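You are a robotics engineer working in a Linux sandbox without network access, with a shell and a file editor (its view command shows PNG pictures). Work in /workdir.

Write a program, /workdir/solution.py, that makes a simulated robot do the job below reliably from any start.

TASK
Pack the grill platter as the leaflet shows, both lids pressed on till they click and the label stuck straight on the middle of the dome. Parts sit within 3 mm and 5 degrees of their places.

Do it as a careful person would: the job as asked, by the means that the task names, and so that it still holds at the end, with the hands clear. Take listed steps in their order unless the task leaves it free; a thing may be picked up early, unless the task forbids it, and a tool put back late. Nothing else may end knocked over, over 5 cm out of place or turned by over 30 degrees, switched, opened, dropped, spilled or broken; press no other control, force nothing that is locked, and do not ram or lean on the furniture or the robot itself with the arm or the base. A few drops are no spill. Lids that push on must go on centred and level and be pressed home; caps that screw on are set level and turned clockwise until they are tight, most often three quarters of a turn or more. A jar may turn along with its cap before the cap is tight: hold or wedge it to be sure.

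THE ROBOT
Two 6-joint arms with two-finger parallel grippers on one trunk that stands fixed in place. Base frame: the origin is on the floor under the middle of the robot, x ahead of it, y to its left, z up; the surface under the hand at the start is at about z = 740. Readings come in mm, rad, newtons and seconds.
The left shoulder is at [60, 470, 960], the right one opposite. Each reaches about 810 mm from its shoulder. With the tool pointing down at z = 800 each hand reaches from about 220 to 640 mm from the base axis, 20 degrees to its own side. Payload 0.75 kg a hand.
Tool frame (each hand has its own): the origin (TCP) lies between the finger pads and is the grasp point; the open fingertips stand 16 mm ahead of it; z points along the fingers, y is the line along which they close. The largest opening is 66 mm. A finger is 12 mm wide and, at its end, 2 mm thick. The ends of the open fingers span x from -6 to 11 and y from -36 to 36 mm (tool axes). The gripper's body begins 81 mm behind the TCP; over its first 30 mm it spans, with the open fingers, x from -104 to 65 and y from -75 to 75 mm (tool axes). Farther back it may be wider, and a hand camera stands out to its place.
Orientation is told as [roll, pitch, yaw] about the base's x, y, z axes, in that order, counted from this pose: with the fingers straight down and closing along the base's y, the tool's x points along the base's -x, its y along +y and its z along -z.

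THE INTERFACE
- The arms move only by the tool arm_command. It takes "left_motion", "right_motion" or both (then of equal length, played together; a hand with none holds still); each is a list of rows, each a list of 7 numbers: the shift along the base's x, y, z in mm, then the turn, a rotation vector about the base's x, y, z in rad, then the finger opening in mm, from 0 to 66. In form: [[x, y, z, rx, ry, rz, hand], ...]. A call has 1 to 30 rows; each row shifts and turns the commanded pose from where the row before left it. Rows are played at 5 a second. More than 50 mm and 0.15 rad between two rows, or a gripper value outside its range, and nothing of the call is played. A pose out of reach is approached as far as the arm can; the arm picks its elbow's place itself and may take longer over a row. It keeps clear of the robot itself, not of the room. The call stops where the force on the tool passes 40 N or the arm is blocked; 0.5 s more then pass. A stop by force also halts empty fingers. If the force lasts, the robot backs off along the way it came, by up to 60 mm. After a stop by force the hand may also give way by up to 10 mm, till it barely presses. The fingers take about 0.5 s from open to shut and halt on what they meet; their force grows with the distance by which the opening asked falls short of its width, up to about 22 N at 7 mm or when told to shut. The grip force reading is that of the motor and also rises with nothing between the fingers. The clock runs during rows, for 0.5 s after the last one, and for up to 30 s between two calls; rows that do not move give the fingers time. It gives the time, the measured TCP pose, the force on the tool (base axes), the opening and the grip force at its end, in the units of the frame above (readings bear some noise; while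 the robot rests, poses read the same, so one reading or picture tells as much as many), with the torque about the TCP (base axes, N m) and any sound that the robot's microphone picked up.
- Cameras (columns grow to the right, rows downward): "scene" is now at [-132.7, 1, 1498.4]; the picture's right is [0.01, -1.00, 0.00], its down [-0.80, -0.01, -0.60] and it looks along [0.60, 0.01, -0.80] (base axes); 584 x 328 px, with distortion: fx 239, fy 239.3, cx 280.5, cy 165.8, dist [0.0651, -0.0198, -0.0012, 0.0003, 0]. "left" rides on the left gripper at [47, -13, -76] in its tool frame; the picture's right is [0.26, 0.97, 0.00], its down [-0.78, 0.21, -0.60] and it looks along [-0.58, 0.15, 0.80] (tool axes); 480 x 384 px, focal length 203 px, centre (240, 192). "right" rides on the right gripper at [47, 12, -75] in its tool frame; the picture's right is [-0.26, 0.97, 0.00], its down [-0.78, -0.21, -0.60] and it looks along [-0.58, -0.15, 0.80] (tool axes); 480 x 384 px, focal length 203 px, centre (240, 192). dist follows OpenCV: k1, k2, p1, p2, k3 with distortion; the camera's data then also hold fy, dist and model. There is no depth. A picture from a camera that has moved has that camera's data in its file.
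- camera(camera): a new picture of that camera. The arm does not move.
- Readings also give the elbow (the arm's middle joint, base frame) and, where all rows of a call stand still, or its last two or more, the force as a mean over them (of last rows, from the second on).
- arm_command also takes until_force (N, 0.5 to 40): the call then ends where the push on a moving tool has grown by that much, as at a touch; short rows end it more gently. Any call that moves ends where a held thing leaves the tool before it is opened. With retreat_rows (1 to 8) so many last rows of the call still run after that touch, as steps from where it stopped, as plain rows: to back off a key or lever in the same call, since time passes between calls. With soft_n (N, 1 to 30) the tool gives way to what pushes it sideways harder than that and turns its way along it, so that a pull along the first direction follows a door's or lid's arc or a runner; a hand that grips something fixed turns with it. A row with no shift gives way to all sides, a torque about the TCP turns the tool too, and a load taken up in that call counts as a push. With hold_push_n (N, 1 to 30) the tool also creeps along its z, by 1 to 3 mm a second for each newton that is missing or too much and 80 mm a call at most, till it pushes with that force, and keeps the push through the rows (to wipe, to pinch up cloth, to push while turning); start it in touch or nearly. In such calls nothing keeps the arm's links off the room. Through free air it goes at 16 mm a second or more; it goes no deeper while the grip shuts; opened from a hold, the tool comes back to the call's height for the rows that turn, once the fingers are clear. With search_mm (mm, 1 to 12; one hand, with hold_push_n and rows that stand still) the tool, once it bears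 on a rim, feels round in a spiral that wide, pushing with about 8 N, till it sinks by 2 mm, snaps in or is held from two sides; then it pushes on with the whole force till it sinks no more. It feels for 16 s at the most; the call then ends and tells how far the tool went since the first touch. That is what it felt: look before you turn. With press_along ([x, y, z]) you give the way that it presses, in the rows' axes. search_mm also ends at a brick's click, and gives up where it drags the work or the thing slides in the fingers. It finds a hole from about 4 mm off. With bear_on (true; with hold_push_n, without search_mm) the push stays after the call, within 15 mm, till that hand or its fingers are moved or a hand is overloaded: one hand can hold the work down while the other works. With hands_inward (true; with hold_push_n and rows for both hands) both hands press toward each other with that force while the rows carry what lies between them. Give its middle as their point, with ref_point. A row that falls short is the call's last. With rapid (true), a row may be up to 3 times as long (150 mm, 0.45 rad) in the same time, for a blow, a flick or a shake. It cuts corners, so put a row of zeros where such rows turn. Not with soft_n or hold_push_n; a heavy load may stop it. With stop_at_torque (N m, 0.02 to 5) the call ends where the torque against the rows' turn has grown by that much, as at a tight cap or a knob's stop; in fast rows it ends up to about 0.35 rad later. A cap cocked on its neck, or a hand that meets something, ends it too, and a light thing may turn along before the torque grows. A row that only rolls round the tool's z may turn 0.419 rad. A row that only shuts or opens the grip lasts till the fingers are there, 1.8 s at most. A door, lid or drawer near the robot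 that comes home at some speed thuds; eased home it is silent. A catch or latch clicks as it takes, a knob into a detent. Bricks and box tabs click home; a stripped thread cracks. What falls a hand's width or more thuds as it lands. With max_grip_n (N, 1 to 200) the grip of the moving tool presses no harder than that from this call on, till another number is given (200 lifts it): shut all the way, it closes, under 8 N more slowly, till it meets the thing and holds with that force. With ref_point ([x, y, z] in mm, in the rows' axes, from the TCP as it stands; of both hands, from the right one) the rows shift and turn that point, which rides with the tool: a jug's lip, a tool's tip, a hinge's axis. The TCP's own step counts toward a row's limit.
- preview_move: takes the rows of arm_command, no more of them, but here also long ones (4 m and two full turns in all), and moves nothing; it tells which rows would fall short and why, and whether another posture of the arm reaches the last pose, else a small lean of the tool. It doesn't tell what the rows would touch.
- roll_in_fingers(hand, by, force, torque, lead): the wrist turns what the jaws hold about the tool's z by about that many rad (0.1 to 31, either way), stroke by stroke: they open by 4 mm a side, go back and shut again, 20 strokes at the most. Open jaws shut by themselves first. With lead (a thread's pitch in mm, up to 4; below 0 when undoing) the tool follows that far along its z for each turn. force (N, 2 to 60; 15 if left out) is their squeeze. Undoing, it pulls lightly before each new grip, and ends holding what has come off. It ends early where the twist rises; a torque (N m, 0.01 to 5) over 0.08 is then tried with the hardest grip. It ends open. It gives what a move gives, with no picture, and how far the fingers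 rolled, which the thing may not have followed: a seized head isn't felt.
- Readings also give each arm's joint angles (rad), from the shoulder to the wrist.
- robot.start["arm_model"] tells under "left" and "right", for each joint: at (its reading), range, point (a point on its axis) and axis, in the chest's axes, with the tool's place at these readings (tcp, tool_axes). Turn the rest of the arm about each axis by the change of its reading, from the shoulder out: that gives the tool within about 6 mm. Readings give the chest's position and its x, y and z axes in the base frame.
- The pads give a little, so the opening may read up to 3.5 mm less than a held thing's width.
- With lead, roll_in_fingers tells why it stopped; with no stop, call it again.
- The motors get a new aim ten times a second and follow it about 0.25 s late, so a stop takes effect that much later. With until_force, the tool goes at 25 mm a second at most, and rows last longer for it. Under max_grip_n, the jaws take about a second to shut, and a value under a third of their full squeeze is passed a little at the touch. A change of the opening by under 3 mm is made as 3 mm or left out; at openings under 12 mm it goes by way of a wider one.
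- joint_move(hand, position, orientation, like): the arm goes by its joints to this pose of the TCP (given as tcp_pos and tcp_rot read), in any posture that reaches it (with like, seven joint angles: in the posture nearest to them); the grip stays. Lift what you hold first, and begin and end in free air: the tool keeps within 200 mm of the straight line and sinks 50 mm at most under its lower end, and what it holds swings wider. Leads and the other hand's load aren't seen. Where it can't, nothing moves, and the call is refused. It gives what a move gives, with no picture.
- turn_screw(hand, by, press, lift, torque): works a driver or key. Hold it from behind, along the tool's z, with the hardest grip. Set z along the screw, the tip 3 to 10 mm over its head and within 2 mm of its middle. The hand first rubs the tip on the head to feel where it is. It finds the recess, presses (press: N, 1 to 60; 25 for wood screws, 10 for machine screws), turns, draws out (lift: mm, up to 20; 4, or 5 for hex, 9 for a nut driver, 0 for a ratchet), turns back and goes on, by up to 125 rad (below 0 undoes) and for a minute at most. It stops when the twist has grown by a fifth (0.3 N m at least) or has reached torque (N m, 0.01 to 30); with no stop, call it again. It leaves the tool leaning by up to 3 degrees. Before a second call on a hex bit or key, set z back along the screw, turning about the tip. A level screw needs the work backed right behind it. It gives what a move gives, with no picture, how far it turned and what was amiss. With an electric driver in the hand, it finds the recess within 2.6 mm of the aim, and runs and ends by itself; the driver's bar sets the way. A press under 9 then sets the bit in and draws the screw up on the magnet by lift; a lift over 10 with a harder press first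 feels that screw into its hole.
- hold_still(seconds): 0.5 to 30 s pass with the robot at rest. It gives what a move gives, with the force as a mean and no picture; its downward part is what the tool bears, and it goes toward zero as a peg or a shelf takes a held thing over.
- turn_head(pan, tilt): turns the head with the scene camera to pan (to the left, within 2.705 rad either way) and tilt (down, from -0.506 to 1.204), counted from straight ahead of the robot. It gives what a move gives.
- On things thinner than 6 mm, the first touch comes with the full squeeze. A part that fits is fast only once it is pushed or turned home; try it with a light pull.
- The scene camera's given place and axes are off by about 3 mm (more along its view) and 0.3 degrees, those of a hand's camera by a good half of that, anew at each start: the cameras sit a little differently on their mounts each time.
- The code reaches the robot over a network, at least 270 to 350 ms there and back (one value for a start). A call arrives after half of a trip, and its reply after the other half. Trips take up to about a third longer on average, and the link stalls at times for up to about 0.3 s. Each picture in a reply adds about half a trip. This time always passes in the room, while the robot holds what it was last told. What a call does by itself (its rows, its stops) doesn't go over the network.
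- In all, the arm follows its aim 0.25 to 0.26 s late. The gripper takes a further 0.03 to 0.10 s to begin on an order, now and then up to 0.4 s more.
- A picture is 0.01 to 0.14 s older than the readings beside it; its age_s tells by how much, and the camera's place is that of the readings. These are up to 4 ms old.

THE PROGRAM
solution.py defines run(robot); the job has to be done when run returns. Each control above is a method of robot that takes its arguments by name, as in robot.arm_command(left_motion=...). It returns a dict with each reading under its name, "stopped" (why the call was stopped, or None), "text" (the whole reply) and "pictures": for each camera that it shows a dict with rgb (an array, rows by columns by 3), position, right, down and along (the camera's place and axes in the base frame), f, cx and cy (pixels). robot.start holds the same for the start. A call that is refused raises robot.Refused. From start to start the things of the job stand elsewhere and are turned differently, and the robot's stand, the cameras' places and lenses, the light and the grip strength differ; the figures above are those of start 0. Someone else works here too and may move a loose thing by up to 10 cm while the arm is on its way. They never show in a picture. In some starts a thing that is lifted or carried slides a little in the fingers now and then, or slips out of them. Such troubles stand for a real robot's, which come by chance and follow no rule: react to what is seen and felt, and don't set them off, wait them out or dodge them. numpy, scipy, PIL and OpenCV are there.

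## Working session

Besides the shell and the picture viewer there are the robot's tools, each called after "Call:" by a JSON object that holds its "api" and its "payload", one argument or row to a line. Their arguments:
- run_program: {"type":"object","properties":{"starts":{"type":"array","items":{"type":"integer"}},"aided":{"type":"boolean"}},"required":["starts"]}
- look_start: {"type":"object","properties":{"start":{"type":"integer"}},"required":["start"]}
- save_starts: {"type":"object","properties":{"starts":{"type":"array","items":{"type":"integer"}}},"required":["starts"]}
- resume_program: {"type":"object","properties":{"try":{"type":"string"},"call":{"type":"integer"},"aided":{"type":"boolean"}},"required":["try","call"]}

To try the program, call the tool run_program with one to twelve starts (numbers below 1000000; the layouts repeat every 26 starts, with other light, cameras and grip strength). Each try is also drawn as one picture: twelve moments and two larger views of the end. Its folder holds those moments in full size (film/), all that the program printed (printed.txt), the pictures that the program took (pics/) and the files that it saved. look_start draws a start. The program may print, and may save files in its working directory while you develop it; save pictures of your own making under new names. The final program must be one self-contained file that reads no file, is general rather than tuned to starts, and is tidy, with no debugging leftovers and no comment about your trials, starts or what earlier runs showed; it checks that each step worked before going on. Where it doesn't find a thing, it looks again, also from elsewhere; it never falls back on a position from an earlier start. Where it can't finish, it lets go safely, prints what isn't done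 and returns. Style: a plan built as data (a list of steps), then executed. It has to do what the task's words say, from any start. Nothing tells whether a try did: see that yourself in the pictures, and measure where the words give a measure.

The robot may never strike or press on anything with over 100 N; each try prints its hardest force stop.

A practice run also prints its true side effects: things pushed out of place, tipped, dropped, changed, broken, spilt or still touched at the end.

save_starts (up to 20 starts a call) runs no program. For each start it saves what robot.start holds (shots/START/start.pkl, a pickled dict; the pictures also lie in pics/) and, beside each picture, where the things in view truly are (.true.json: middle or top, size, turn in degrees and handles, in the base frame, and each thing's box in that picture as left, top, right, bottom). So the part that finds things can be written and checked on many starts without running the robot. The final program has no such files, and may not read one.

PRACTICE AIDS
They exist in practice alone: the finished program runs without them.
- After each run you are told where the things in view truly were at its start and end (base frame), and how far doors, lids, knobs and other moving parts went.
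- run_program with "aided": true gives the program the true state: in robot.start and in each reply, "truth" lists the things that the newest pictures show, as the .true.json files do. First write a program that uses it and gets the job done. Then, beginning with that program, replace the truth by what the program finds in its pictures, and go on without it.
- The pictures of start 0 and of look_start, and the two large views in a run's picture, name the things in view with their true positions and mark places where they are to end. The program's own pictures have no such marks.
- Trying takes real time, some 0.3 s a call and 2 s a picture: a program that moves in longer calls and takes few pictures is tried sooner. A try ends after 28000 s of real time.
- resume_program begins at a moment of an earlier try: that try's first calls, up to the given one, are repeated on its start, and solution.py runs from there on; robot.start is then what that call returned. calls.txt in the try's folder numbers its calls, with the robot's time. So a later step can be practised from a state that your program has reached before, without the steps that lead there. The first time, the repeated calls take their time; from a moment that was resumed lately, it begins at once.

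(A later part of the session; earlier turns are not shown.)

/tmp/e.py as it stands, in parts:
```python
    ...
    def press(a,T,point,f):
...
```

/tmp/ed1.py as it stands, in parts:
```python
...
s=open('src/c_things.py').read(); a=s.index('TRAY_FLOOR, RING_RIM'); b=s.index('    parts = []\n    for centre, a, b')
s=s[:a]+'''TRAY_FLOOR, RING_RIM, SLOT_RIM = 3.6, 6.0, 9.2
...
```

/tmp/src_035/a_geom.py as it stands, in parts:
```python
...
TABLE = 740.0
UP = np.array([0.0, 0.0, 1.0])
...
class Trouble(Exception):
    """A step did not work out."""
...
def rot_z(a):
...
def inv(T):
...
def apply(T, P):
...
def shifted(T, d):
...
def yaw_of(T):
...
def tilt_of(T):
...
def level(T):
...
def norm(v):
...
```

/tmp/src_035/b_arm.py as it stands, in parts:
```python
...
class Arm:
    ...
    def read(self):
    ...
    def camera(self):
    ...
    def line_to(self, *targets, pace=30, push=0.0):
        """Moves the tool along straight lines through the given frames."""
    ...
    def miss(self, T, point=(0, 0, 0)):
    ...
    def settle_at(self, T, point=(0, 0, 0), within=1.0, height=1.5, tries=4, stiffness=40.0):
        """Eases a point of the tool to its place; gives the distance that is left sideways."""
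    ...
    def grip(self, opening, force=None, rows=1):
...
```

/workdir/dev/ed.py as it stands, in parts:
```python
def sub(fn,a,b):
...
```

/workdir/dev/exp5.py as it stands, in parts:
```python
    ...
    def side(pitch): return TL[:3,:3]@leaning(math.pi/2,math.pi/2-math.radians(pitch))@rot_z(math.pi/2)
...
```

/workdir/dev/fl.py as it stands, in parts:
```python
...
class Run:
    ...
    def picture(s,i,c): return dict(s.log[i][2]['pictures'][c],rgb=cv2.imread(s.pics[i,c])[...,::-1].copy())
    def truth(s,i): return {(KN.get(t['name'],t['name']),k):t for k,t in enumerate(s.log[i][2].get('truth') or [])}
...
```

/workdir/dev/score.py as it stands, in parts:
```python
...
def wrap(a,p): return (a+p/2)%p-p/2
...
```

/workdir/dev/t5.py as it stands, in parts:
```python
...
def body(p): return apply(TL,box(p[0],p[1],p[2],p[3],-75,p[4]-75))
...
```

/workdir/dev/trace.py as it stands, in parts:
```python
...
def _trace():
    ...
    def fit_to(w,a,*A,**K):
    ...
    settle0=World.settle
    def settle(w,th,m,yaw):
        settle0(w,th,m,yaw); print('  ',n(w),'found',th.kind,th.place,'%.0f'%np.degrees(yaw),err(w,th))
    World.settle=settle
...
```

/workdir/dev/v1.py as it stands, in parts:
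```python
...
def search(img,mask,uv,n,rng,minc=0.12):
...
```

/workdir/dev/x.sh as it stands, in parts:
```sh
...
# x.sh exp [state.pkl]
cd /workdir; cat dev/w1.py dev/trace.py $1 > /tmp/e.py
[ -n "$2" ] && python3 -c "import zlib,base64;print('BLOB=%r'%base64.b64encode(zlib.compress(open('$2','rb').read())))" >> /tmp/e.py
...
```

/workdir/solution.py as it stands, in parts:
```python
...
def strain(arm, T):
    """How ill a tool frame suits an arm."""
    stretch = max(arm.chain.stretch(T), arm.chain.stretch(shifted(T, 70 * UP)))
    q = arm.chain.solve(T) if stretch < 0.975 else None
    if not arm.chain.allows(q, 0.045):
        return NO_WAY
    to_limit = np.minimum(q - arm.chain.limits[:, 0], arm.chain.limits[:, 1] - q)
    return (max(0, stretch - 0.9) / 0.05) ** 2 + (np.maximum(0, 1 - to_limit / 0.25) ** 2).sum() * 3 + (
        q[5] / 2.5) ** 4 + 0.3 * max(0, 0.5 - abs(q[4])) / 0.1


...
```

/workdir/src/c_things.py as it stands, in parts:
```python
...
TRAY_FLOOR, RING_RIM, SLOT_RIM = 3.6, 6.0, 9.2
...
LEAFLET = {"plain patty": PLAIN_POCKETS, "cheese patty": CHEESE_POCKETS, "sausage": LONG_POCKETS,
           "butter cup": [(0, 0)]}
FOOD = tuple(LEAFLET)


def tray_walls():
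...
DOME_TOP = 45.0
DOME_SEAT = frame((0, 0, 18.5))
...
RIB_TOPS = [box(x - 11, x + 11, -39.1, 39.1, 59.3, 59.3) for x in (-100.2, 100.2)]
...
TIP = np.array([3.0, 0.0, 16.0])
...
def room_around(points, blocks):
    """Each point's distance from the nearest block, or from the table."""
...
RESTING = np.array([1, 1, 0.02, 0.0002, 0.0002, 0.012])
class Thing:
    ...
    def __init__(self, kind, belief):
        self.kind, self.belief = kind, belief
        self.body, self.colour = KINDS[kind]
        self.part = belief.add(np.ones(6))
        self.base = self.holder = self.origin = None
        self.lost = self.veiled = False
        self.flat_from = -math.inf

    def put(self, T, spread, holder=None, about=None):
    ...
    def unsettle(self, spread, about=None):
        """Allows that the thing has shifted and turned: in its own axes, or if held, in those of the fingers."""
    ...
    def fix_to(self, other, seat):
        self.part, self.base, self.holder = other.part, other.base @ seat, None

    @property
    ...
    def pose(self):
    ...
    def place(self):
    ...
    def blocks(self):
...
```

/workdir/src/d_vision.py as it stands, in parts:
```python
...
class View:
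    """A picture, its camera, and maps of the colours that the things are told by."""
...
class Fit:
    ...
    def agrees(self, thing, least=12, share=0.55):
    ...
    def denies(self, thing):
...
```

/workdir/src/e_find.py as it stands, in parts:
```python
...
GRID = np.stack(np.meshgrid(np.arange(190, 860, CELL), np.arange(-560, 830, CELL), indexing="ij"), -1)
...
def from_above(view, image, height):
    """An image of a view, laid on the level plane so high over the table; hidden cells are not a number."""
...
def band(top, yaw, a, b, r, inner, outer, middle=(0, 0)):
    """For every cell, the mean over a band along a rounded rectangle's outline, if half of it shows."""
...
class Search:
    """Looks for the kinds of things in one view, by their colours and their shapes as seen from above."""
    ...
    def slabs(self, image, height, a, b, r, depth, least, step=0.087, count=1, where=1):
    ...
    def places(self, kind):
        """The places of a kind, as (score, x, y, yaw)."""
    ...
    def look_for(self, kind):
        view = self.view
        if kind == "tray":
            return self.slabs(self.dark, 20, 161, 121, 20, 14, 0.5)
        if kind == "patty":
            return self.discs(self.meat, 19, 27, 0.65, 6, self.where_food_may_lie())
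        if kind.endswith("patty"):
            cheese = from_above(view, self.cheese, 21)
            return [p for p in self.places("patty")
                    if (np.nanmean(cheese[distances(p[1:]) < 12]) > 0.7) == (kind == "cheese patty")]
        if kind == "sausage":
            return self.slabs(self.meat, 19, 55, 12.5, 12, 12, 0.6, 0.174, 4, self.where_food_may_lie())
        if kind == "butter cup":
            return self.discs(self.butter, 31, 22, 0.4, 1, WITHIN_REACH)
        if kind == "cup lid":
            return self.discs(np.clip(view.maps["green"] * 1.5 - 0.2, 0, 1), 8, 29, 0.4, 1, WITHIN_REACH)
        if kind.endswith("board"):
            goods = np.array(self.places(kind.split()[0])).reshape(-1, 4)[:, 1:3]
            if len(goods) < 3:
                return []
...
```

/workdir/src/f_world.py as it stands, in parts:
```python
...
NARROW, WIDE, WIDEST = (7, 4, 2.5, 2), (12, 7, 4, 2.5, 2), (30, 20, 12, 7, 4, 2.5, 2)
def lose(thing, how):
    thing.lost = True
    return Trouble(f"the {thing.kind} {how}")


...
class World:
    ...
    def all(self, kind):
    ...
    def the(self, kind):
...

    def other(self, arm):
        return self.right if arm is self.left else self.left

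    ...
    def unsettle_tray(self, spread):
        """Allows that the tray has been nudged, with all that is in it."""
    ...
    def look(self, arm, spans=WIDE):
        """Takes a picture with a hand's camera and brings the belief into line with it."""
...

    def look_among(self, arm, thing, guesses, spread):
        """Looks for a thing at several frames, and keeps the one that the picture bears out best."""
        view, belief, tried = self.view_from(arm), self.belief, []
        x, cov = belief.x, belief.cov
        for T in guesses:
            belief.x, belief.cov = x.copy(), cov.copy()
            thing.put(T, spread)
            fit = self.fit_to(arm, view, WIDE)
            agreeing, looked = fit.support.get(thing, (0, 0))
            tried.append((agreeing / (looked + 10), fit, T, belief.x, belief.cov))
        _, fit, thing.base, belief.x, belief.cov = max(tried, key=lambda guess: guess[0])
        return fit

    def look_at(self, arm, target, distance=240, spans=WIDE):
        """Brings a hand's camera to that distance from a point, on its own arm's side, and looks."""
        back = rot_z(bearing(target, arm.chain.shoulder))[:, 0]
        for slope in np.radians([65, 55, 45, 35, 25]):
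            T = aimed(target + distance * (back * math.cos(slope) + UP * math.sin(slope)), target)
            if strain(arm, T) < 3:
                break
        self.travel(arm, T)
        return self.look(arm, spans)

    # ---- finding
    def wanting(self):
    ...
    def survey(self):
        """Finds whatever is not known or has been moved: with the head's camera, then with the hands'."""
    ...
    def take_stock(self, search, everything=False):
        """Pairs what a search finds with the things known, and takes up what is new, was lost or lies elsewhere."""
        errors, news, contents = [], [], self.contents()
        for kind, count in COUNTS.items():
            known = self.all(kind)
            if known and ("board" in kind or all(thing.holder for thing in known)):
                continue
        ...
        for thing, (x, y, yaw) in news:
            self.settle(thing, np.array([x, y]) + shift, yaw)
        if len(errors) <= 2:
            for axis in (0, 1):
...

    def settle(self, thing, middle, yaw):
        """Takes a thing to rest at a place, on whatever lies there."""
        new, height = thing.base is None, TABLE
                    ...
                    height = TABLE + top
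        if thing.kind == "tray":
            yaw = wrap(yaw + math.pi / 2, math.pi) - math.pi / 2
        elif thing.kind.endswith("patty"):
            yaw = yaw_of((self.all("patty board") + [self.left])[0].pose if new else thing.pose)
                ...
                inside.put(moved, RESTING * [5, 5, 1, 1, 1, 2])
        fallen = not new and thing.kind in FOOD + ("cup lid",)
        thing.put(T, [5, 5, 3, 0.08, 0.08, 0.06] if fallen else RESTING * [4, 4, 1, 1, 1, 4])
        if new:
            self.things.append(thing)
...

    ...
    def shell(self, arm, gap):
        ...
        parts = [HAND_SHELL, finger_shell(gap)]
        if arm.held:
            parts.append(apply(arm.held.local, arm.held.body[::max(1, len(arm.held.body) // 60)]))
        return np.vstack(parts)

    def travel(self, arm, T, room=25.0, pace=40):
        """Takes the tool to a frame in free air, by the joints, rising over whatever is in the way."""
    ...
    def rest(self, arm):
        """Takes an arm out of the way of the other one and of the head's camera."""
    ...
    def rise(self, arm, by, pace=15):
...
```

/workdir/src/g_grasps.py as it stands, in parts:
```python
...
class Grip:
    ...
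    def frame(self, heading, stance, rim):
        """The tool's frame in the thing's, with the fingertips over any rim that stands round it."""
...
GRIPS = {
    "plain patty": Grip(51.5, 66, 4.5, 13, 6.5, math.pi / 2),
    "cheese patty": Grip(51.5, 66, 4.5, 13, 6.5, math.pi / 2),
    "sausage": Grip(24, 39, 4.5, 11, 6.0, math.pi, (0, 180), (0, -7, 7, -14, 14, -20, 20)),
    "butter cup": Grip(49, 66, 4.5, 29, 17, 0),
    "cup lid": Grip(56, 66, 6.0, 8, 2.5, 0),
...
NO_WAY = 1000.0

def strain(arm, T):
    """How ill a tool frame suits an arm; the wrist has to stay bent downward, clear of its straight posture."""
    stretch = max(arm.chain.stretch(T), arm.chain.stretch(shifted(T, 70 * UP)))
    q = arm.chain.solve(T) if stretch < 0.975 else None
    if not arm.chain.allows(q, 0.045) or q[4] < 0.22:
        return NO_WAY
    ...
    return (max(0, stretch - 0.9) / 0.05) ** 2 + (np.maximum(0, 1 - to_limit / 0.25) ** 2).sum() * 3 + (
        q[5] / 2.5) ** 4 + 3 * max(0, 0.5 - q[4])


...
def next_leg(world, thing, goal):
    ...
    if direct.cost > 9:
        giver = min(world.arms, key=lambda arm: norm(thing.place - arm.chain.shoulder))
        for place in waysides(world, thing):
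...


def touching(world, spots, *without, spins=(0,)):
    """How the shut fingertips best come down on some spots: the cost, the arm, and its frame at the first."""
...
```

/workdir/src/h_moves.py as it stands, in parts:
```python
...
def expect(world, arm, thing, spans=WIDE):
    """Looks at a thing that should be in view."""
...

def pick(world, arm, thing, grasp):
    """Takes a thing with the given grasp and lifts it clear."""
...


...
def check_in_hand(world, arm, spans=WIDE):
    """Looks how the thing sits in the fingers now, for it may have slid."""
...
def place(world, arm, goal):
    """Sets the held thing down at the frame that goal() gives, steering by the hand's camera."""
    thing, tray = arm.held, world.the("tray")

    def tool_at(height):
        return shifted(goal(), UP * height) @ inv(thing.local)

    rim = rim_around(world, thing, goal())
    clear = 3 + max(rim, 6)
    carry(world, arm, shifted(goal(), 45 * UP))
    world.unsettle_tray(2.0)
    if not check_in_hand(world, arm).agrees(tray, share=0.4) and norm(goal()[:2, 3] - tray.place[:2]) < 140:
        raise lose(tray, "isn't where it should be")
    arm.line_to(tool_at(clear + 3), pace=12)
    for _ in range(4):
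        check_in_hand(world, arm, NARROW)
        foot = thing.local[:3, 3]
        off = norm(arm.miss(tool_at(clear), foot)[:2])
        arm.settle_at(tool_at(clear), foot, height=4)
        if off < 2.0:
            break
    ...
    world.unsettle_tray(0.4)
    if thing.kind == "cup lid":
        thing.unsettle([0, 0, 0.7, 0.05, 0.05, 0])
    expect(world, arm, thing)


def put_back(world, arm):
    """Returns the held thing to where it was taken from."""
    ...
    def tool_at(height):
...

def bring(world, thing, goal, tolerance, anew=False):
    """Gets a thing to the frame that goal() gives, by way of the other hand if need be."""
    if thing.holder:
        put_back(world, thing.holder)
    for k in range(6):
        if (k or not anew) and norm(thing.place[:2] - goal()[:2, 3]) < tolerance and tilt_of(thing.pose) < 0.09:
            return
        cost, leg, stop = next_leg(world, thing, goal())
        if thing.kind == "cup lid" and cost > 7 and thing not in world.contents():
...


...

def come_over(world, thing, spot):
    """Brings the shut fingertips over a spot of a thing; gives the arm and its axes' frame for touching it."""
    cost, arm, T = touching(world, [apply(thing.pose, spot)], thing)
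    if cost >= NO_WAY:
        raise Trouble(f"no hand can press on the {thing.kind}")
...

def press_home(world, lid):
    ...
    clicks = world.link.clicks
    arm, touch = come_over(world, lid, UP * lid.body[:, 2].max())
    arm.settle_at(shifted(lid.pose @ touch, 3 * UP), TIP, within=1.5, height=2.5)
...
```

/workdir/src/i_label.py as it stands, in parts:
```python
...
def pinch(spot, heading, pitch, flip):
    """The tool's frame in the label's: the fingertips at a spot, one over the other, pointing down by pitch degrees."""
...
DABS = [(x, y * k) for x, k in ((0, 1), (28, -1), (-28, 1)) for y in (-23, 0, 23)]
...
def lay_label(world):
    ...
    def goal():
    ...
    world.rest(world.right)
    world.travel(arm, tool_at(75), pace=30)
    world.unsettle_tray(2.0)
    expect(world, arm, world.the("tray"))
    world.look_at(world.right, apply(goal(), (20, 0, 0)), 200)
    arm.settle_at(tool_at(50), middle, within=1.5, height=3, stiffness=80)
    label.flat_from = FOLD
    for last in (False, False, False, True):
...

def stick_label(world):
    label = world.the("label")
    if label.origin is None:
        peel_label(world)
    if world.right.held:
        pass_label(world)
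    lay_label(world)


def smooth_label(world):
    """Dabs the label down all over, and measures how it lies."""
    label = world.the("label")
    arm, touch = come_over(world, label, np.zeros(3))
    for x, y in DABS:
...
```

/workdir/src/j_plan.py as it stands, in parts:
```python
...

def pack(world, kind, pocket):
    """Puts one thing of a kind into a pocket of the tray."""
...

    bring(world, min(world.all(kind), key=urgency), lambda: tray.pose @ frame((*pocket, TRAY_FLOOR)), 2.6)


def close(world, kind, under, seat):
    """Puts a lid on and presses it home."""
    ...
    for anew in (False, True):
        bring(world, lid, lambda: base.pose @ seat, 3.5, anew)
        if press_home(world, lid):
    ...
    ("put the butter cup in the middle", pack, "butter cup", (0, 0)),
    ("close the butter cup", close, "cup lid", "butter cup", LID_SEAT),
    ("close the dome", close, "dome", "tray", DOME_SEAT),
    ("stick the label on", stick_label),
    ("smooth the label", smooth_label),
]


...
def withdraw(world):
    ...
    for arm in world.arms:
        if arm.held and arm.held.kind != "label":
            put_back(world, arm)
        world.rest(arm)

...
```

```bash
cd /workdir && python3 dev/score.py 035 037 | cut -c1-250; grep -h "SET sausage" runs/03[57]*/trace.txt | awk '{print}' | sed 's/z\[.*tilt/ /' | cut -c1-120 | head -50
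```

```text
035_start1 pla 2.8/1 2.2/2 1.0/-3 | che 2.2/1 1.0/0 1.0/2 | beesau 1.1/1 2.1/1 0.5/1 1.0/0 | butcup 1.0/0@760 | cuplid 1.0/0@774 | clelid 0.0/0@789 | plalab 2.2/-1@803
035_start2 pla 0.7/2 0.8/0 1.1/0 | che 2.5/0 2.5/1 0.9/1 | beesau 0.6/1 1.4/1 0.6/0 0.8/1 | butcup 0.0/0@760 | cuplid 0.0/0@774 | clelid 0.0/0@789 | plalab 5.4/-3@803  BAD ['label']
035_start3 pla 2.6/4 1.4/0 2.0/-1 | che 2.2/1 2.4/7 1.6/2 | beesau 3.1/1 0.8/0 1.1/0 0.7/0 | butcup 192.1/0@762 | cuplid 235.9/0@745 | clelid 350.1/-89@771 | plalab 339.7/-11@815  BAD ['patty', 'sausage', 'cup', 'lid', 'lid', 'label']
035_start4 pla 2.1/0 1.7/-1 1.4/1 | che 2.6/-1 1.6/1 0.7/-1 | beesau 0.7/1 1.4/1 1.7/1 0.8/1 | butcup 1.0/0@760 | cuplid 1.0/0@774 | clelid 0.0/0@789 | plalab 1.0/-1@803
035_start5 pla 3.0/0 1.4/0 1.0/0 | che 2.3/-2 2.9/0 1.1/3 | beesau 3.8/1 163.4/-2 142.3/-2 116.4/-2 | butcup 287.4/0@756 | cuplid 229.1/0@745 | clelid 383.9/87@771 | plalab 358.1/3@815  BAD ['patty', 'sausage', 'sausage', 'sausage', 'sausage', 'cup',
035_start6 pla 0.6/-1 1.9/-2 1.8/-3 | che 3.0/5 2.2/6 1.5/4 | beesau 1.0/1 0.7/1 1.0/1 0.6/1 | butcup 1.4/0@760 | cuplid 1.4/0@774 | clelid 0.0/0@789 | plalab 1.0/0@803  BAD ['patty', 'patty']
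037_start10 pla 0.0/0 1.0/-1 2.2/4 | che 1.0/0 0.0/0 1.4/-1 | beesau 0.5/0 0.3/0 1.1/0 1.2/0 | butcup 1.4/0@760 | cuplid 1.4/0@774 | clelid 0.0/0@789 | plalab 2.2/0@803
037_start12 pla 0.3/0 0.8/-1 1.3/5 | che 1.6/0 0.9/-1 1.8/0 | beesau 0.7/0 0.3/0 0.7/0 0.7/0 | butcup 1.0/0@760 | cuplid 1.0/0@774 | clelid 0.0/0@789 | plalab 0.0/1@803
037_start13 pla 0.8/0 1.4/-1 381.8/3 | che 164.7/2 248.6/2 333.1/2 | beesau 168.3/-1 161.4/-1 126.2/-1 116.7/-1 | butcup 249.5/0@756 | cuplid 240.6/0@745 | clelid 352.6/-75@771 | plalab 422.9/9@815  BAD ['patty', 'patty', 'patty', 'patty', 'sausage',
037_start14 pla 1.8/-1 0.8/-3 0.2/0 | che 2.0/0 0.8/-1 0.3/0 | beesau 1.6/0 1.3/0 0.7/0 1.3/0 | butcup  | cuplid 1.4/0@774 | clelid 0.0/0@789 | plalab 465.6/77@1010  BAD ['label']
037_start15 pla 1.5/0 0.8/2 0.6/-3 | che 0.6/1 1.8/1 0.5/3 | beesau 1.0/0 2.5/0 0.0/0 0.5/0 | butcup 1.0/0@760 | cuplid 1.0/0@774 | clelid 4.1/0@793 | plalab 376.5/-14@815  BAD ['lid', 'label']
037_start16 pla 0.7/0 0.7/-2 1.7/3 | che 1.0/-3 0.7/0 0.9/0 | beesau 0.6/1 1.4/0 1.6/0 0.5/0 | butcup 207.2/0@756 | cuplid 245.5/0@745 | clelid 358.5/-82@771 | plalab 405.0/5@815  BAD ['cup', 'lid', 'lid', 'label']
037_start7 pla 1.0/-1 1.0/-1 1.0/0 | che 1.0/0 0.0/0 1.0/0 | beesau 1.1/-1 1.0/0 1.1/0 0.3/0 | butcup 293.9/0@756 | cuplid 249.2/0@745 | clelid 326.8/-82@771 | plalab 394.4/2@815  BAD ['cup', 'lid', 'lid', 'label']
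037_start9 pla 1.0/-1 1.0/-1 1.0/0 | che 0.0/0 1.0/2 1.4/0 | beesau 1.8/0 1.2/0 0.5/0 0.3/0 | butcup 1.4/0@760 | cuplid 1.4/0@774 | clelid 0.0/0@789 | plalab 2.2/1@803
237 SET sausage off [ -0.5   0.6  -0.0] truth [ -6.0  -1.9]   0 | tray truth [ -6.5  -1.4] 
255 SET sausage off [ -0.2   0.6   0.0] truth [ -6.2  -2.0]   0 | tray truth [ -6.3  -2.8] 
273 SET sausage off [ -1.0   1.0  -0.0] truth [ -6.6  -1.6]   0 | tray truth [ -6.6  -1.1] 
290 SET sausage off [ -0.0  -0.4   0.0] truth [ -6.8  -2.4]   0 | tray truth [ -6.8  -2.3] 
229 SET sausage off [ -0.7  -0.5  -0.0] truth [ -3.9   0.2]   0 | tray truth [ -3.7  -0.3] 
247 SET sausage off [ -0.7   0.2   0.0] truth [ -4.1  -1.4]   0 | tray truth [ -3.7  -1.0] 
265 SET sausage off [ -1.0   0.4   0.0] truth [ -4.0  -0.2]   0 | tray truth [ -4.1  -0.4] 
284 SET sausage off [ -0.1   0.3   0.0] truth [ -3.6  -1.9]   0 | tray truth [ -3.7  -1.0] 
202 SET sausage off [ -0.7   2.4   0.0] truth [ -6.9  -8.0]   0 | tray truth [ -6.6  -6.8] 
225 SET sausage off [  1.4  -0.7   0.0] truth [ -6.7  -6.1]   0 | tray truth [ -6.3  -7.6] 
245 SET sausage off [ -0.0   0.1  -0.0] truth [ -5.9  -7.2]   0 | tray truth [ -5.9  -7.0] 
265 SET sausage off [  1.5   0.7   0.0] truth [ -6.8  -7.8]   0 | tray truth [ -6.3  -8.2] 
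264 SET sausage off [ -2.8   0.2  -0.0] truth [ -3.2   1.7]   0 | tray truth [ -4.1   0.6] 
284 SET sausage off [  0.2  -0.6  -0.0] truth [ -2.9   0.4]   0 | tray truth [ -3.9   0.7] 
307 SET sausage off [ -0.5   0.4   0.0] truth [ -4.4  -2.1]   0 | tray truth [ -4.7  -2.1] 
331 SET sausage off [  0.6  -0.3  -0.0] truth [ -3.9   0.2]   0 | tray truth [ -4.4  -0.3] 
351 SET sausage off [  0.5   0.6  -0.0] truth [ -4.9  -2.3]   0 | tray truth [ -5.4  -2.3] 
201 SET sausage off [ -1.4   3.0   0.0] truth [ -6.5   0.2]   0 | tray truth [ -6.9   0.5] 
209 SET sausage off [ -0.9  -0.4  -0.0] truth [  2.6  -2.4]   0 | tray truth [  2.4  -2.9] 
230 SET sausage off [  0.3  -0.8  -0.0] truth [  2.5  -3.0]   0 | tray truth [  2.1  -3.7] 
249 SET sausage off [ -0.4   0.1  -0.0] truth [  1.3  -3.3]   0 | tray truth [  1.7  -3.3] 
269 SET sausage off [ -0.3  -0.8  -0.0] truth [  1.1  -3.1]   0 | tray truth [  1.9  -3.6] 
260 SET sausage off [ -0.7   0.3  -0.0] truth [  4.6  -0.3]   0 | tray truth [  4.3   0.2] 
279 SET sausage off [ -0.2  -0.0   0.0] truth [  3.7  -0.3]   0 | tray truth [  4.0  -0.8] 
298 SET sausage off [  0.2  -0.0   0.0] truth [  3.5   0.1]   0 | tray truth [  3.4   0.1] 
317 SET sausage off [  1.4   0.2   0.0] truth [  3.4  -0.5]   0 | tray truth [  4.2  -0.5] 
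179 SET sausage off [ -1.8  -0.1   0.0] truth [ -0.3  -0.6]   0 | tray truth [ -0.6  -0.3] 
199 SET sausage off [  0.2  -0.8   0.0] truth [ -1.0  -1.4]   0 | tray truth [ -1.3  -1.6] 
221 SET sausage off [ -0.4  -0.5   0.0] truth [ -1.7  -1.6]   0 | tray truth [ -1.4  -1.2] 
240 SET sausage off [  0.1  -0.4   0.0] truth [ -2.3  -2.6]   0 | tray truth [ -1.9  -1.8] 
255 SET sausage off [ -0.6   0.7   0.0] truth [  2.2  -1.8]   0 | tray truth [  2.1  -0.3] 
274 SET sausage off [ -0.3   0.1   0.0] truth [  1.4  -1.1]   0 | tray truth [  1.6  -1.1] 
297 SET sausage off [ -0.5  -0.0   0.0] truth [  1.6  -4.2]   0 | tray truth [  1.8  -2.4] 
315 SET sausage off [  0.5   0.2  -0.0] truth [  1.5  -0.9]   0 | tray truth [  1.2  -1.4] 
237 SET sausage off [ -0.4   0.3  -0.0] truth [ -1.4  -2.2]   0 | tray truth [ -1.8  -1.0] 
255 SET sausage off [  0.1   0.4   0.0] truth [ -0.8  -1.5]   0 | tray truth [ -0.9  -2.6] 
278 SET sausage off [ -2.4   0.5   0.0] truth [ -1.5  -2.8]   0 | tray truth [ -1.5  -1.4] 
302 SET sausage off [  0.0   0.2  -0.0] truth [ -1.4  -3.0]   0 | tray truth [ -1.8  -2.7] 
280 SET sausage off [ -0.2   1.2   0.0] truth [  0.4   2.5]   0 | tray truth [  0.6   3.9] 
298 SET sausage off [  0.5  -0.9   0.0] truth [  0.2   1.7]   0 | tray truth [  0.3   2.7] 
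316 SET sausage off [  0.2  -0.4   0.0] truth [ -0.1   2.9]   0 | tray truth [ -0.3   3.6] 
334 SET sausage off [ -0.7   0.9   0.0] truth [ -0.1   2.4]   0 | tray truth [ -0.5   3.3] 
189 SET sausage off [ -0.2  -0.4  -0.0] truth [ -2.7  -2.3]   0 | tray truth [ -3.4  -2.0] 
210 SET sausage off [ -0.8   0.6  -0.0] truth [ -3.6  -2.3]   0 | tray truth [ -3.9  -2.4] 
229 SET sausage off [ -0.2   0.0  -0.0] truth [ -3.8  -3.3]   0 | tray truth [ -4.3  -2.5] 
251 SET sausage off [ -0.7   0.4  -0.0] truth [ -4.0  -3.2]   0 | tray truth [ -4.4  -2.3] 
207 SET sausage off [ -1.1  -0.8  -0.0] truth [  1.4  -0.7]   0 | tray truth [  1.8   0.5] 
228 SET sausage off [ -0.6   0.3  -0.0] truth [  1.8  -0.4]   0 | tray truth [  1.8  -0.3] 
250 SET sausage off [ -0.6  -1.0   0.0] truth [  1.7  -0.5]   0 | tray truth [  1.8   0.6] 
270 SET sausage off [ -0.1   0.5   0.0] truth [  0.9  -1.0]   0 | tray truth [  1.0  -0.4] 
```

```bash
cd /workdir && python3 - <<'E'
exec(open('dev/ed.py').read())
# wrist rule only for work poses
sub('src/g_grasps.py','''def strain(arm, T):
    """How ill a tool frame suits an arm; the wrist has to stay bent downward, clear of its straight posture."""''','''def strain(arm, T, least_bend=0.22):
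    """How ill a tool frame suits an arm. For work the wrist stays bent downward, clear of its straight posture."""''')
sub('src/g_grasps.py','q[4] < 0.22:','q[4] < least_bend:')
sub('src/g_grasps.py','3 * max(0, 0.5 - q[4])','3 * max(0, 0.5 - abs(q[4]))')
sub('src/f_world.py','if strain(arm, T) < 3:','if strain(arm, T, -math.pi) < 3:')
# closed platter
sub('src/e_find.py','''        if kind == "tray":
            return self.slabs(self.dark, 20, 161, 121, 20, 14, 0.5)
''','''        if kind == "tray":
            bare = self.slabs(self.dark, 20, 161, 121, 20, 14, 0.5, where=np.abs(GRID[..., 1]) < 560)
            return bare or self.places("closed platter")
        if kind == "closed platter":
            meat = from_above(view, self.meat, 19)
            packed = np.minimum(band(meat, 0, 60, 60, 60, -60, 60), 0.1) * 10
            return self.slabs(np.clip((1.05 - self.brightness) / 0.35, 0, 1), 20, 161, 121, 20, 14, 0.35, where=packed)
        if kind == "dome" and self.places("tray") and self.places("tray") is self.known.get("closed platter"):
            return self.places("tray")
''')
sub('src/c_things.py','''        self.base = self.holder = self.origin = None
        self.lost = self.veiled = False
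''','''        self.base = self.holder = self.origin = self.fixed_to = self.sight = None
        self.lost = self.veiled = False
''')
sub('src/c_things.py','''        self.part, self.base, self.holder = other.part, other.base @ seat, None
''','''        self.part, self.base, self.holder, self.fixed_to = other.part, other.base @ seat, None, other
''')
sub('src/f_world.py','''    thing.lost = True
    return Trouble''','''    (thing.fixed_to or thing).lost = True
    return Trouble''')
sub('src/f_world.py','''            self.settle(thing, np.array([x, y]) + shift, yaw)
''','''            self.settle(thing, np.array([x, y]) + shift, yaw, search.view.pose[:3, 3])
''')
sub('src/f_world.py','''    def settle(self, thing, middle, yaw):
        """Takes a thing to rest at a place, on whatever lies there."""''','''    def settle(self, thing, middle, yaw, eye):
        """Takes a thing to rest at a place, on whatever lies there; one that has moved is due for a closer look."""''')
sub('src/f_world.py','''        if thing.kind == "tray":
            yaw = wrap(yaw + math.pi / 2, math.pi) - math.pi / 2
''','''        if thing.kind == "dome" and any(norm(tray.place[:2] - middle) < 60 for tray in self.all("tray")):
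            height += DOME_SEAT[2, 3]
        if thing.kind == "tray":
            yaw = wrap(yaw + math.pi / 2, math.pi) - math.pi / 2
''')
sub('src/f_world.py','''        fallen = not new and thing.kind in FOOD + ("cup lid",)
        thing.put(T, [5, 5, 3, 0.08, 0.08, 0.06] if fallen else RESTING * [4, 4, 1, 1, 1, 4])
''','''        thing.put(T, RESTING * [4, 4, 1, 1, 1, 4])
        if not new and thing.kind in GRIPS:
            thing.sight = (eye - T[:3, 3]) / (eye[2] - height)
''')
sub('src/f_world.py','''        """Brings a hand's camera to that distance from a point, on its own arm's side, and looks."""
        back''','''        self.face(arm, target, distance)
        return self.look(arm, spans)

    def face(self, arm, target, distance):
        """Brings a hand's camera to that distance from a point, on its own arm's side."""
        back''')
sub('src/f_world.py','''        self.travel(arm, T)
        return self.look(arm, spans)
''','''        self.travel(arm, T)
''')
sub('src/f_world.py','''    def look_among(self, arm, thing, guesses, spread):''','''    def look_among(self, arm, thing, guesses, spread, spans=WIDE):''')
sub('src/f_world.py','''            fit = self.fit_to(arm, view, WIDE)
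            agreeing''','''            fit = self.fit_to(arm, view, spans)
            agreeing''')
sub('src/f_world.py','''    def other(self, arm):''','''    def nearest_arm(self, thing):
        return min(self.arms, key=lambda arm: norm(thing.place - arm.chain.shoulder))

    def other(self, arm):''')
sub('src/g_grasps.py','''giver = min(world.arms, key=lambda arm: norm(thing.place - arm.chain.shoulder))''','giver = world.nearest_arm(thing)')
sub('dev/trace.py','''    def settle(w,th,m,yaw):
        settle0(w,th,m,yaw);''','''    def settle(w,th,m,yaw,eye):
        settle0(w,th,m,yaw,eye);''')
# examine, nudge, second observer
sub('src/h_moves.py','''def pick(world, arm, thing, grasp):''','''def examine(world, thing):
    """Looks closely how a thing lies that has fallen or been moved: it may be turned, or rest on something."""
    arm, T, sight, thing.sight = world.nearest_arm(thing), thing.pose, thing.sight, None
    turns = np.radians(range(0, 90, 18) if thing.kind == "cheese patty" else (0,))
    heights = (0, 9, 18) if room_around(apply(T, thing.body * [1.3, 1.3, 0] + 9 * UP), world.blocks(thing)).min() < 0 else (0,)
    guesses = [shifted(T, sight * height) @ frame(R=rot_z(turn)) for height in heights for turn in turns]
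    world.rest(world.other(arm))
    arm.opening = 66
    world.face(arm, thing.place, 260 if thing.kind == "dome" else 180)
    if not world.look_among(arm, thing, guesses, [7, 7, 4, 0.1, 0.1, 0.12], WIDEST[1:]).agrees(thing, share=0.45):
        raise lose(thing, "can't be made out")
    if tilt_of(thing.pose) < 0.1 and thing.place[2] < T[2, 3] + 3 and thing.kind != "dome":
        thing.put(frame([*thing.place[:2], T[2, 3]], level(thing.pose)[:3, :3]), RESTING * 3)
        world.look(arm, NARROW)


def pick(world, arm, thing, grasp):''')
sub('src/h_moves.py','''    """Sets the held thing down at the frame that goal() gives, steering by the hand's camera."""
    thing, tray = arm.held, world.the("tray")
''','''    """Sets the held thing down at the frame that goal() gives, steering by the hand's camera.

    The other hand's camera watches the far end of the wide dome.
    """
    thing, tray = arm.held, world.the("tray")
    watchers = [world.other(arm)] if thing.kind == "dome" else []
''')
sub('src/h_moves.py','''    clear = 3 + max(rim, 6)
''','''    clear = 3 + max(rim, 6)
    for watcher in watchers:
        far_rib = min((apply(goal(), top).mean(0) for top in RIB_TOPS), key=lambda p: norm(p - watcher.chain.shoulder))
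        watcher.opening = 66
        world.face(watcher, far_rib, 240)
''')
sub('src/h_moves.py','''        check_in_hand(world, arm, NARROW)
        foot = thing''','''        check_in_hand(world, arm, NARROW)
        for watcher in watchers:
            thing.unsettle([0.3, 0.1, 0.3, 0.01, 0.02, 0.01])
            world.look(watcher)
        foot = thing''')
sub('src/h_moves.py','''    if thing.kind == "cup lid":
        thing.unsettle([0, 0, 0.7, 0.05, 0.05, 0])
    expect(world, arm, thing)
''','''    if thing.kind not in FOOD:
        thing.unsettle([0, 0, 1.5, 0.02, 0.02, 0] if watchers else [0, 0, 0.7, 0.05, 0.05, 0])
    expect(world, arm, thing)
    for watcher in watchers:
        world.look(watcher, NARROW)
''')
sub('src/h_moves.py','''def bring(world, thing, goal, tolerance, anew=False):
    """Gets a thing to the frame that goal() gives, by way of the other hand if need be."""
    if thing.holder:
        put_back(world, thing.holder)
    for k in range(6):
        if (k or not anew) and norm(thing.place[:2] - goal()[:2, 3]) < tolerance and tilt_of(thing.pose) < 0.09:
            return
''','''def nudge(world, sausage, goal):
    """Pushes a sausage along its slot with the shut fingertips, step by step; tells whether there was room to."""
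    along = goal()[:3, 0] * np.sign((goal()[:3, 3] - sausage.place) @ goal()[:3, 0])
    spot = sausage.place - along * 66 + UP * (SLOT_RIM + 2)
    cost, arm, T = touching(world, [spot], spins=range(-90, 91, 30))
    if cost >= NO_WAY:
        return False
    lever = T[:3, 3] - sausage.place

    def beside(height):
        return frame(sausage.place + lever + UP * height, T[:3, :3])

    world.rest(world.other(arm))
    arm.opening = 0
    world.travel(arm, beside(55))
    expect(world, arm, sausage)
    arm.line_to(beside(15), pace=12)
    world.look(arm, NARROW)
    T = beside(0)
    arm.settle_at(beside(15), TIP, within=1.5, height=3)
    for _ in range(9):
        arm.settle_at(T, TIP, within=0.8, height=1.0, tries=2)
        sausage.unsettle(RESTING * [1.5, 0.5, 1, 1, 1, 1])
        world.look(arm, NARROW)
        short = (goal()[:3, 3] - sausage.place) @ along
        if short < 1.2:
            break
        T = shifted(T, along * (short - arm.miss(T, TIP) @ along))
    arm.line_to(shifted(T, 6 * UP - 3 * along), shifted(T, 50 * UP - 3 * along), pace=12)
    return True


def sits(thing, T, tolerance):
    """Whether a thing lies level at a frame; only on a patty with cheese is the turn free to be wrong."""
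    turn = wrap(yaw_of(thing.pose) - yaw_of(T), math.pi / 2) if thing.kind == "cheese patty" else 0
    return norm(thing.place[:2] - T[:2, 3]) < tolerance and tilt_of(thing.pose) < 0.09 and abs(turn) < tolerance / 35


def bring(world, thing, goal, tolerance, anew=False):
    """Gets a thing to the frame that goal() gives, by way of the other hand if need be."""
    if thing.holder:
        put_back(world, thing.holder)
    if thing.sight is not None:
        examine(world, thing)
    for k in range(6):
        if (k or not anew) and sits(thing, goal(), tolerance):
            return
        if thing.kind == "sausage" and sits(thing, goal(), 4.5):
            if sits(thing, goal(), 3.0) and k > 1 or not nudge(world, thing, goal) and sits(thing, goal(), 3.0):
                return
            if sits(thing, goal(), 3.0):
                continue
''')
E
sed -n '/^def bring/,/^# ---/p' src/h_moves.py
```

```text
def bring(world, thing, goal, tolerance, anew=False):
    """Gets a thing to the frame that goal() gives, by way of the other hand if need be."""
    if thing.holder:
        put_back(world, thing.holder)
    if thing.sight is not None:
        examine(world, thing)
    for k in range(6):
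        if (k or not anew) and sits(thing, goal(), tolerance):
            return
        if thing.kind == "sausage" and sits(thing, goal(), 4.5):
            if sits(thing, goal(), 3.0) and k > 1 or not nudge(world, thing, goal) and sits(thing, goal(), 3.0):
                return
            if sits(thing, goal(), 3.0):
                continue
        cost, leg, stop = next_leg(world, thing, goal())
        if thing.kind == "cup lid" and cost > 7 and thing not in world.contents():
            dearness, arm, T, shift = best_drag(world, thing, goal())
            if dearness < min(cost, NO_WAY / 2):
                drag(world, arm, thing, T, shift)
                continue
        if cost >= NO_WAY:
            raise Trouble(f"no hand can bring the {thing.kind} to its place")
        end = goal if stop is None else (lambda: stop)
        pick(world, leg.arm, thing, leg.grasp)
        place(world, leg.arm, lambda: end() @ frame(R=rot_z(leg.turn)))
    raise Trouble(f"the {thing.kind} won't sit in its place")


# ---------------------------------------------------------------- pressing
```

```bash
cd /workdir && python3 - <<'E'
exec(open('dev/ed.py').read())
sub('src/h_moves.py','''            if sits(thing, goal(), 3.0) and k > 1 or not nudge(world, thing, goal) and sits(thing, goal(), 3.0):
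                return
            if sits(thing, goal(), 3.0):
                continue
''','''            nudge(world, thing, goal)
            if sits(thing, goal(), 3.1):
                return
''')
sub('src/h_moves.py','''step by step; tells whether there was room to."""''','''step by step, if there is room for them."""''')
sub('src/h_moves.py','''    if cost >= NO_WAY:
        return False
    lever''','''    if cost >= NO_WAY:
        return
    lever''')
sub('src/h_moves.py''',''', pace=12)
    return True
''',''', pace=12)
''')
sub('src/h_moves.py','''    heights = (0, 9, 18) if room_around(apply(T, thing.body * [1.3, 1.3, 0] + 9 * UP), world.blocks(thing)).min() < 0 else (0,)
    guesses = [shifted(T, sight * height) @ frame(R=rot_z(turn)) for height in heights for turn in turns]
''','''    guesses = [shifted(T, sight * height) @ frame(R=rot_z(turn)) for height in (0, 9, 18) for turn in turns]
''')
sub('src/h_moves.py','''def come_over(world, thing, spot):
    """Brings the shut fingertips over a spot of a thing; gives the arm and its axes' frame for touching it."""
    cost, arm, T = touching(world, [apply(thing.pose, spot)], thing)
''','''def come_over(world, thing):
    """Brings the shut fingertips over the middle of a lid; gives the arm and its frame, in the lid's, at the touch."""
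    cost, arm, T = touching(world, [apply(thing.pose, UP * thing.body[:, 2].max())], thing)
''')
sub('src/h_moves.py','come_over(world, lid, UP * lid.body[:, 2].max())','come_over(world, lid)')
sub('src/i_label.py','''    world.travel(arm, tool_at(75), pace=30)
    world.unsettle_tray(2.0)
    expect(world, arm, world.the("tray"))
    world.look_at(world.right, apply(goal(), (20, 0, 0)), 200)
''','''    world.travel(arm, tool_at(75), pace=30)
    world.face(world.right, apply(goal(), (20, 0, 0)), 200)
    world.unsettle_tray(2.0)
    expect(world, world.right, dome)
    world.look(arm)
''')
sub('src/i_label.py','''    label = world.the("label")
    arm, touch = come_over(world, label, np.zeros(3))
    for x, y in DABS:
        T = level(label.pose) @ frame((x, y, 0)) @ touch
        arm.line_to(shifted(T, 7 * UP), pace=12)
        arm.press(T, TIP, 4)
        world.rise(arm, 10)
    world.rise(arm, 60)
''','''    label, dome = world.the("label"), world.the("dome")
    arm, touch = come_over(world, dome)
    for x, y in DABS:
        T = level(dome.pose) @ frame((x, y, 0)) @ touch
        arm.line_to(shifted(T, 7 * UP), pace=12)
        arm.press(T, TIP, 4)
        world.rise(arm, 10)
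    world.rise(arm, 60)


def check_label(world):
    """Measures from both sides how the label lies on the dome."""
    label, dome = world.the("label"), world.the("dome")
    label.put(dome.pose @ frame(UP * DOME_TOP), [3, 3, 0.3, 0.005, 0.005, 0.05])
    for arm in world.arms:
        world.rest(world.other(arm))
        arm.opening = 66
        if not world.look_at(arm, label.place, 200).agrees(label, share=0.45):
            raise Trouble("the label doesn't show in the middle of the dome")
    seen = inv(dome.pose) @ label.pose
    print(f"The label is {norm(seen[:2, 3]):.1f} mm and {abs(math.degrees(yaw_of(seen))):.1f} degrees off its place.")
''')
sub('src/i_label.py','"""Dabs the label down all over, and measures how it lies."""\n    label, dome = world.the("label"), world.the("dome")\n','"""Dabs the label down all over."""\n    dome = world.the("dome")\n')
sub('src/j_plan.py','def pack(world, kind, pocket):','def pack(world, kind, pocket, tolerance=2.5):')
sub('src/j_plan.py','TRAY_FLOOR)), 2.6)','TRAY_FLOOR)), tolerance)')
sub('src/j_plan.py','''def close(world, kind, under, seat):''','''def check_packing(world):
    """Looks over the packed tray from both sides, and sets right whatever has been knocked out of its place."""
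    tray, meats = world.the("tray"), [thing for kind in MEATS for thing in world.all(kind)]
    for arm in world.arms:
        world.rest(world.other(arm))
        arm.opening = 66
        world.face(arm, tray.place + [0, 50 * arm.chain.side, 0], 240)
        world.unsettle_tray(1.0)
        fit = world.look(arm)
        for thing in meats:
            thing.lost |= fit.denies(thing) and fit.support[thing][1] > 30
    if world.wanting():
        world.survey()
    for kind in MEATS:
        for pocket in LEAFLET[kind]:
            pack(world, kind, pocket, 2.9)


def close(world, kind, under, seat, tolerance):''')
sub('src/j_plan.py','base.pose @ seat, 3.5, anew)','base.pose @ seat, tolerance, anew)')
sub('src/j_plan.py','''LID_SEAT),
    ("close the dome", close, "dome", "tray", DOME_SEAT),''','''LID_SEAT, 3.5),
    ("check the packing", check_packing),
    ("close the dome", close, "dome", "tray", DOME_SEAT, 2.4),''')
sub('src/j_plan.py','''    ("smooth the label", smooth_label),
''','''    ("smooth the label", smooth_label),
    ("check the label", check_label),
''')
sub('src/c_things.py','FOOD = tuple(LEAFLET)\n','FOOD = tuple(LEAFLET)\nMEATS = FOOD[:3]\n')
sub('src/j_plan.py','''            thing.lost = True
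''','''            # The dome stays where it falls; small things may bounce and have to be looked for.
            thing.lost, thing.sight = thing.kind != "dome", UP
''')
sub('src/j_plan.py','tries=5','tries=6')
sub('src/j_plan.py','''        if arm.held and arm.held.kind != "label":
            put_back(world, arm)
''','''        if arm.held:
            (leave_label if arm.held.kind == "label" else put_back)(world, arm)
''')
sub('src/i_label.py','''def stick_label(world):''','''def leave_label(world, arm):
    """Lets go of the label low over the bare table on the arm's own side."""
    spot = frame((380, 420 * arm.chain.side, TABLE + 20))
    world.travel(arm, spot @ pinch(np.zeros(3), 0, 50, -arm.chain.side), room=10)
    arm.held = None
    arm.grip(40, rows=2)
    arm.line_to(arm.pose @ frame((0, 0, -70)), pace=10)


def stick_label(world):''')
E
grep -n "state\|PLAN" dev/from.py; dev/x.sh dev/none.py; export OMP_NUM_THREADS=1
cat > dev/d11.py <<'E'
exec(open('/workdir/dev/fl.py').read())
import re
for r in ['037_start14','037_start15']:
    R=Run(r); tr=open(R.dir+'/trace.txt').read(); c=int(re.search(r'(\d+) SET dome',tr)[1])
    for i,cam in [k for k in sorted(R.pics) if k[1]=='scene'][::2]:
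        v=View(R.picture(i,cam)); s=Search(v); t={k[0]:x for k,x in R.truth(i).items()}
        print(r,i,t['tray']['centre'],t['tray']['yaw'],{k:np.round(s.places(k),2).tolist() for k in('tray','dome')})
E
python3 dev/d11.py
```

```text
2:    w=load(robot,BLOB); todo=PLAN[K0:K1]
2302 solution.py
037_start14 0 [518.0, 58.0, 753.0] -91.0 {'tray': [[0.69, 524.57, 66.91, 1.56]], 'dome': [[0.06, 510.77, 395.87, 3.17]]}
037_start14 69 [518.0, 59.0, 753.0] -91.0 {'tray': [[0.81, 524.12, 68.14, 1.56]], 'dome': [[0.06, 511.99, 397.12, 3.18]]}
037_start14 463 [517.0, 59.0, 753.0] -91.0 {'tray': [[0.63, 526.39, 69.33, 1.56]], 'dome': [[0.63, 526.39, 69.33, 1.56]]}
037_start14 467 [517.0, 59.0, 753.0] -91.0 {'tray': [[0.64, 527.44, 67.13, 1.56]], 'dome': [[0.64, 527.44, 67.13, 1.56]]}
037_start14 483 [517.0, 59.0, 753.0] -91.0 {'tray': [[0.64, 526.53, 69.21, 1.56]], 'dome': [[0.64, 526.53, 69.21, 1.56]]}
037_start14 487 [517.0, 59.0, 753.0] -91.0 {'tray': [[0.64, 527.29, 67.34, 1.56]], 'dome': [[0.64, 527.29, 67.34, 1.56]]}
037_start14 503 [517.0, 59.0, 753.0] -91.0 {'tray': [[0.63, 526.56, 69.08, 1.56]], 'dome': [[0.63, 526.56, 69.08, 1.56]]}
037_start14 507 [517.0, 59.0, 753.0] -91.0 {'tray': [[0.65, 527.26, 67.31, 1.56]], 'dome': [[0.65, 527.26, 67.31, 1.56]]}
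037_start14 523 [517.0, 59.0, 753.0] -91.0 {'tray': [[0.63, 526.58, 69.23, 1.56]], 'dome': [[0.63, 526.58, 69.23, 1.56]]}
037_start14 527 [517.0, 59.0, 753.0] -91.0 {'tray': [[0.63, 527.41, 67.15, 1.56]], 'dome': [[0.63, 527.41, 67.15, 1.56]]}
037_start15 0 [523.0, 202.0, 753.0] -96.0 {'tray': [[0.75, 521.9, 213.96, 1.47]], 'dome': [[0.06, 462.74, 552.59, 3.17]]}
037_start15 189 [523.0, 202.0, 753.0] -96.0 {'tray': [[0.87, 523.92, 214.09, 1.46]], 'dome': [[0.06, 463.61, 550.88, -0.04]]}
037_start15 413 [523.0, 202.0, 753.0] -96.0 {'tray': [[0.52, 525.9, 211.74, 1.47]], 'dome': [[0.52, 525.9, 211.74, 1.47]]}
037_start15 439 [523.0, 202.0, 753.0] -96.0 {'tray': [[0.52, 529.71, 213.09, 1.47]], 'dome': [[0.52, 529.71, 213.09, 1.47]]}
037_start15 443 [523.0, 202.0, 753.0] -96.0 {'tray': [[0.54, 533.55, 214.04, 1.47]], 'dome': [[0.54, 533.55, 214.04, 1.47]]}
037_start15 451 [523.0, 202.0, 753.0] -96.0 {'tray': [[0.52, 529.91, 213.18, 1.47]], 'dome': [[0.52, 529.91, 213.18, 1.47]]}
```

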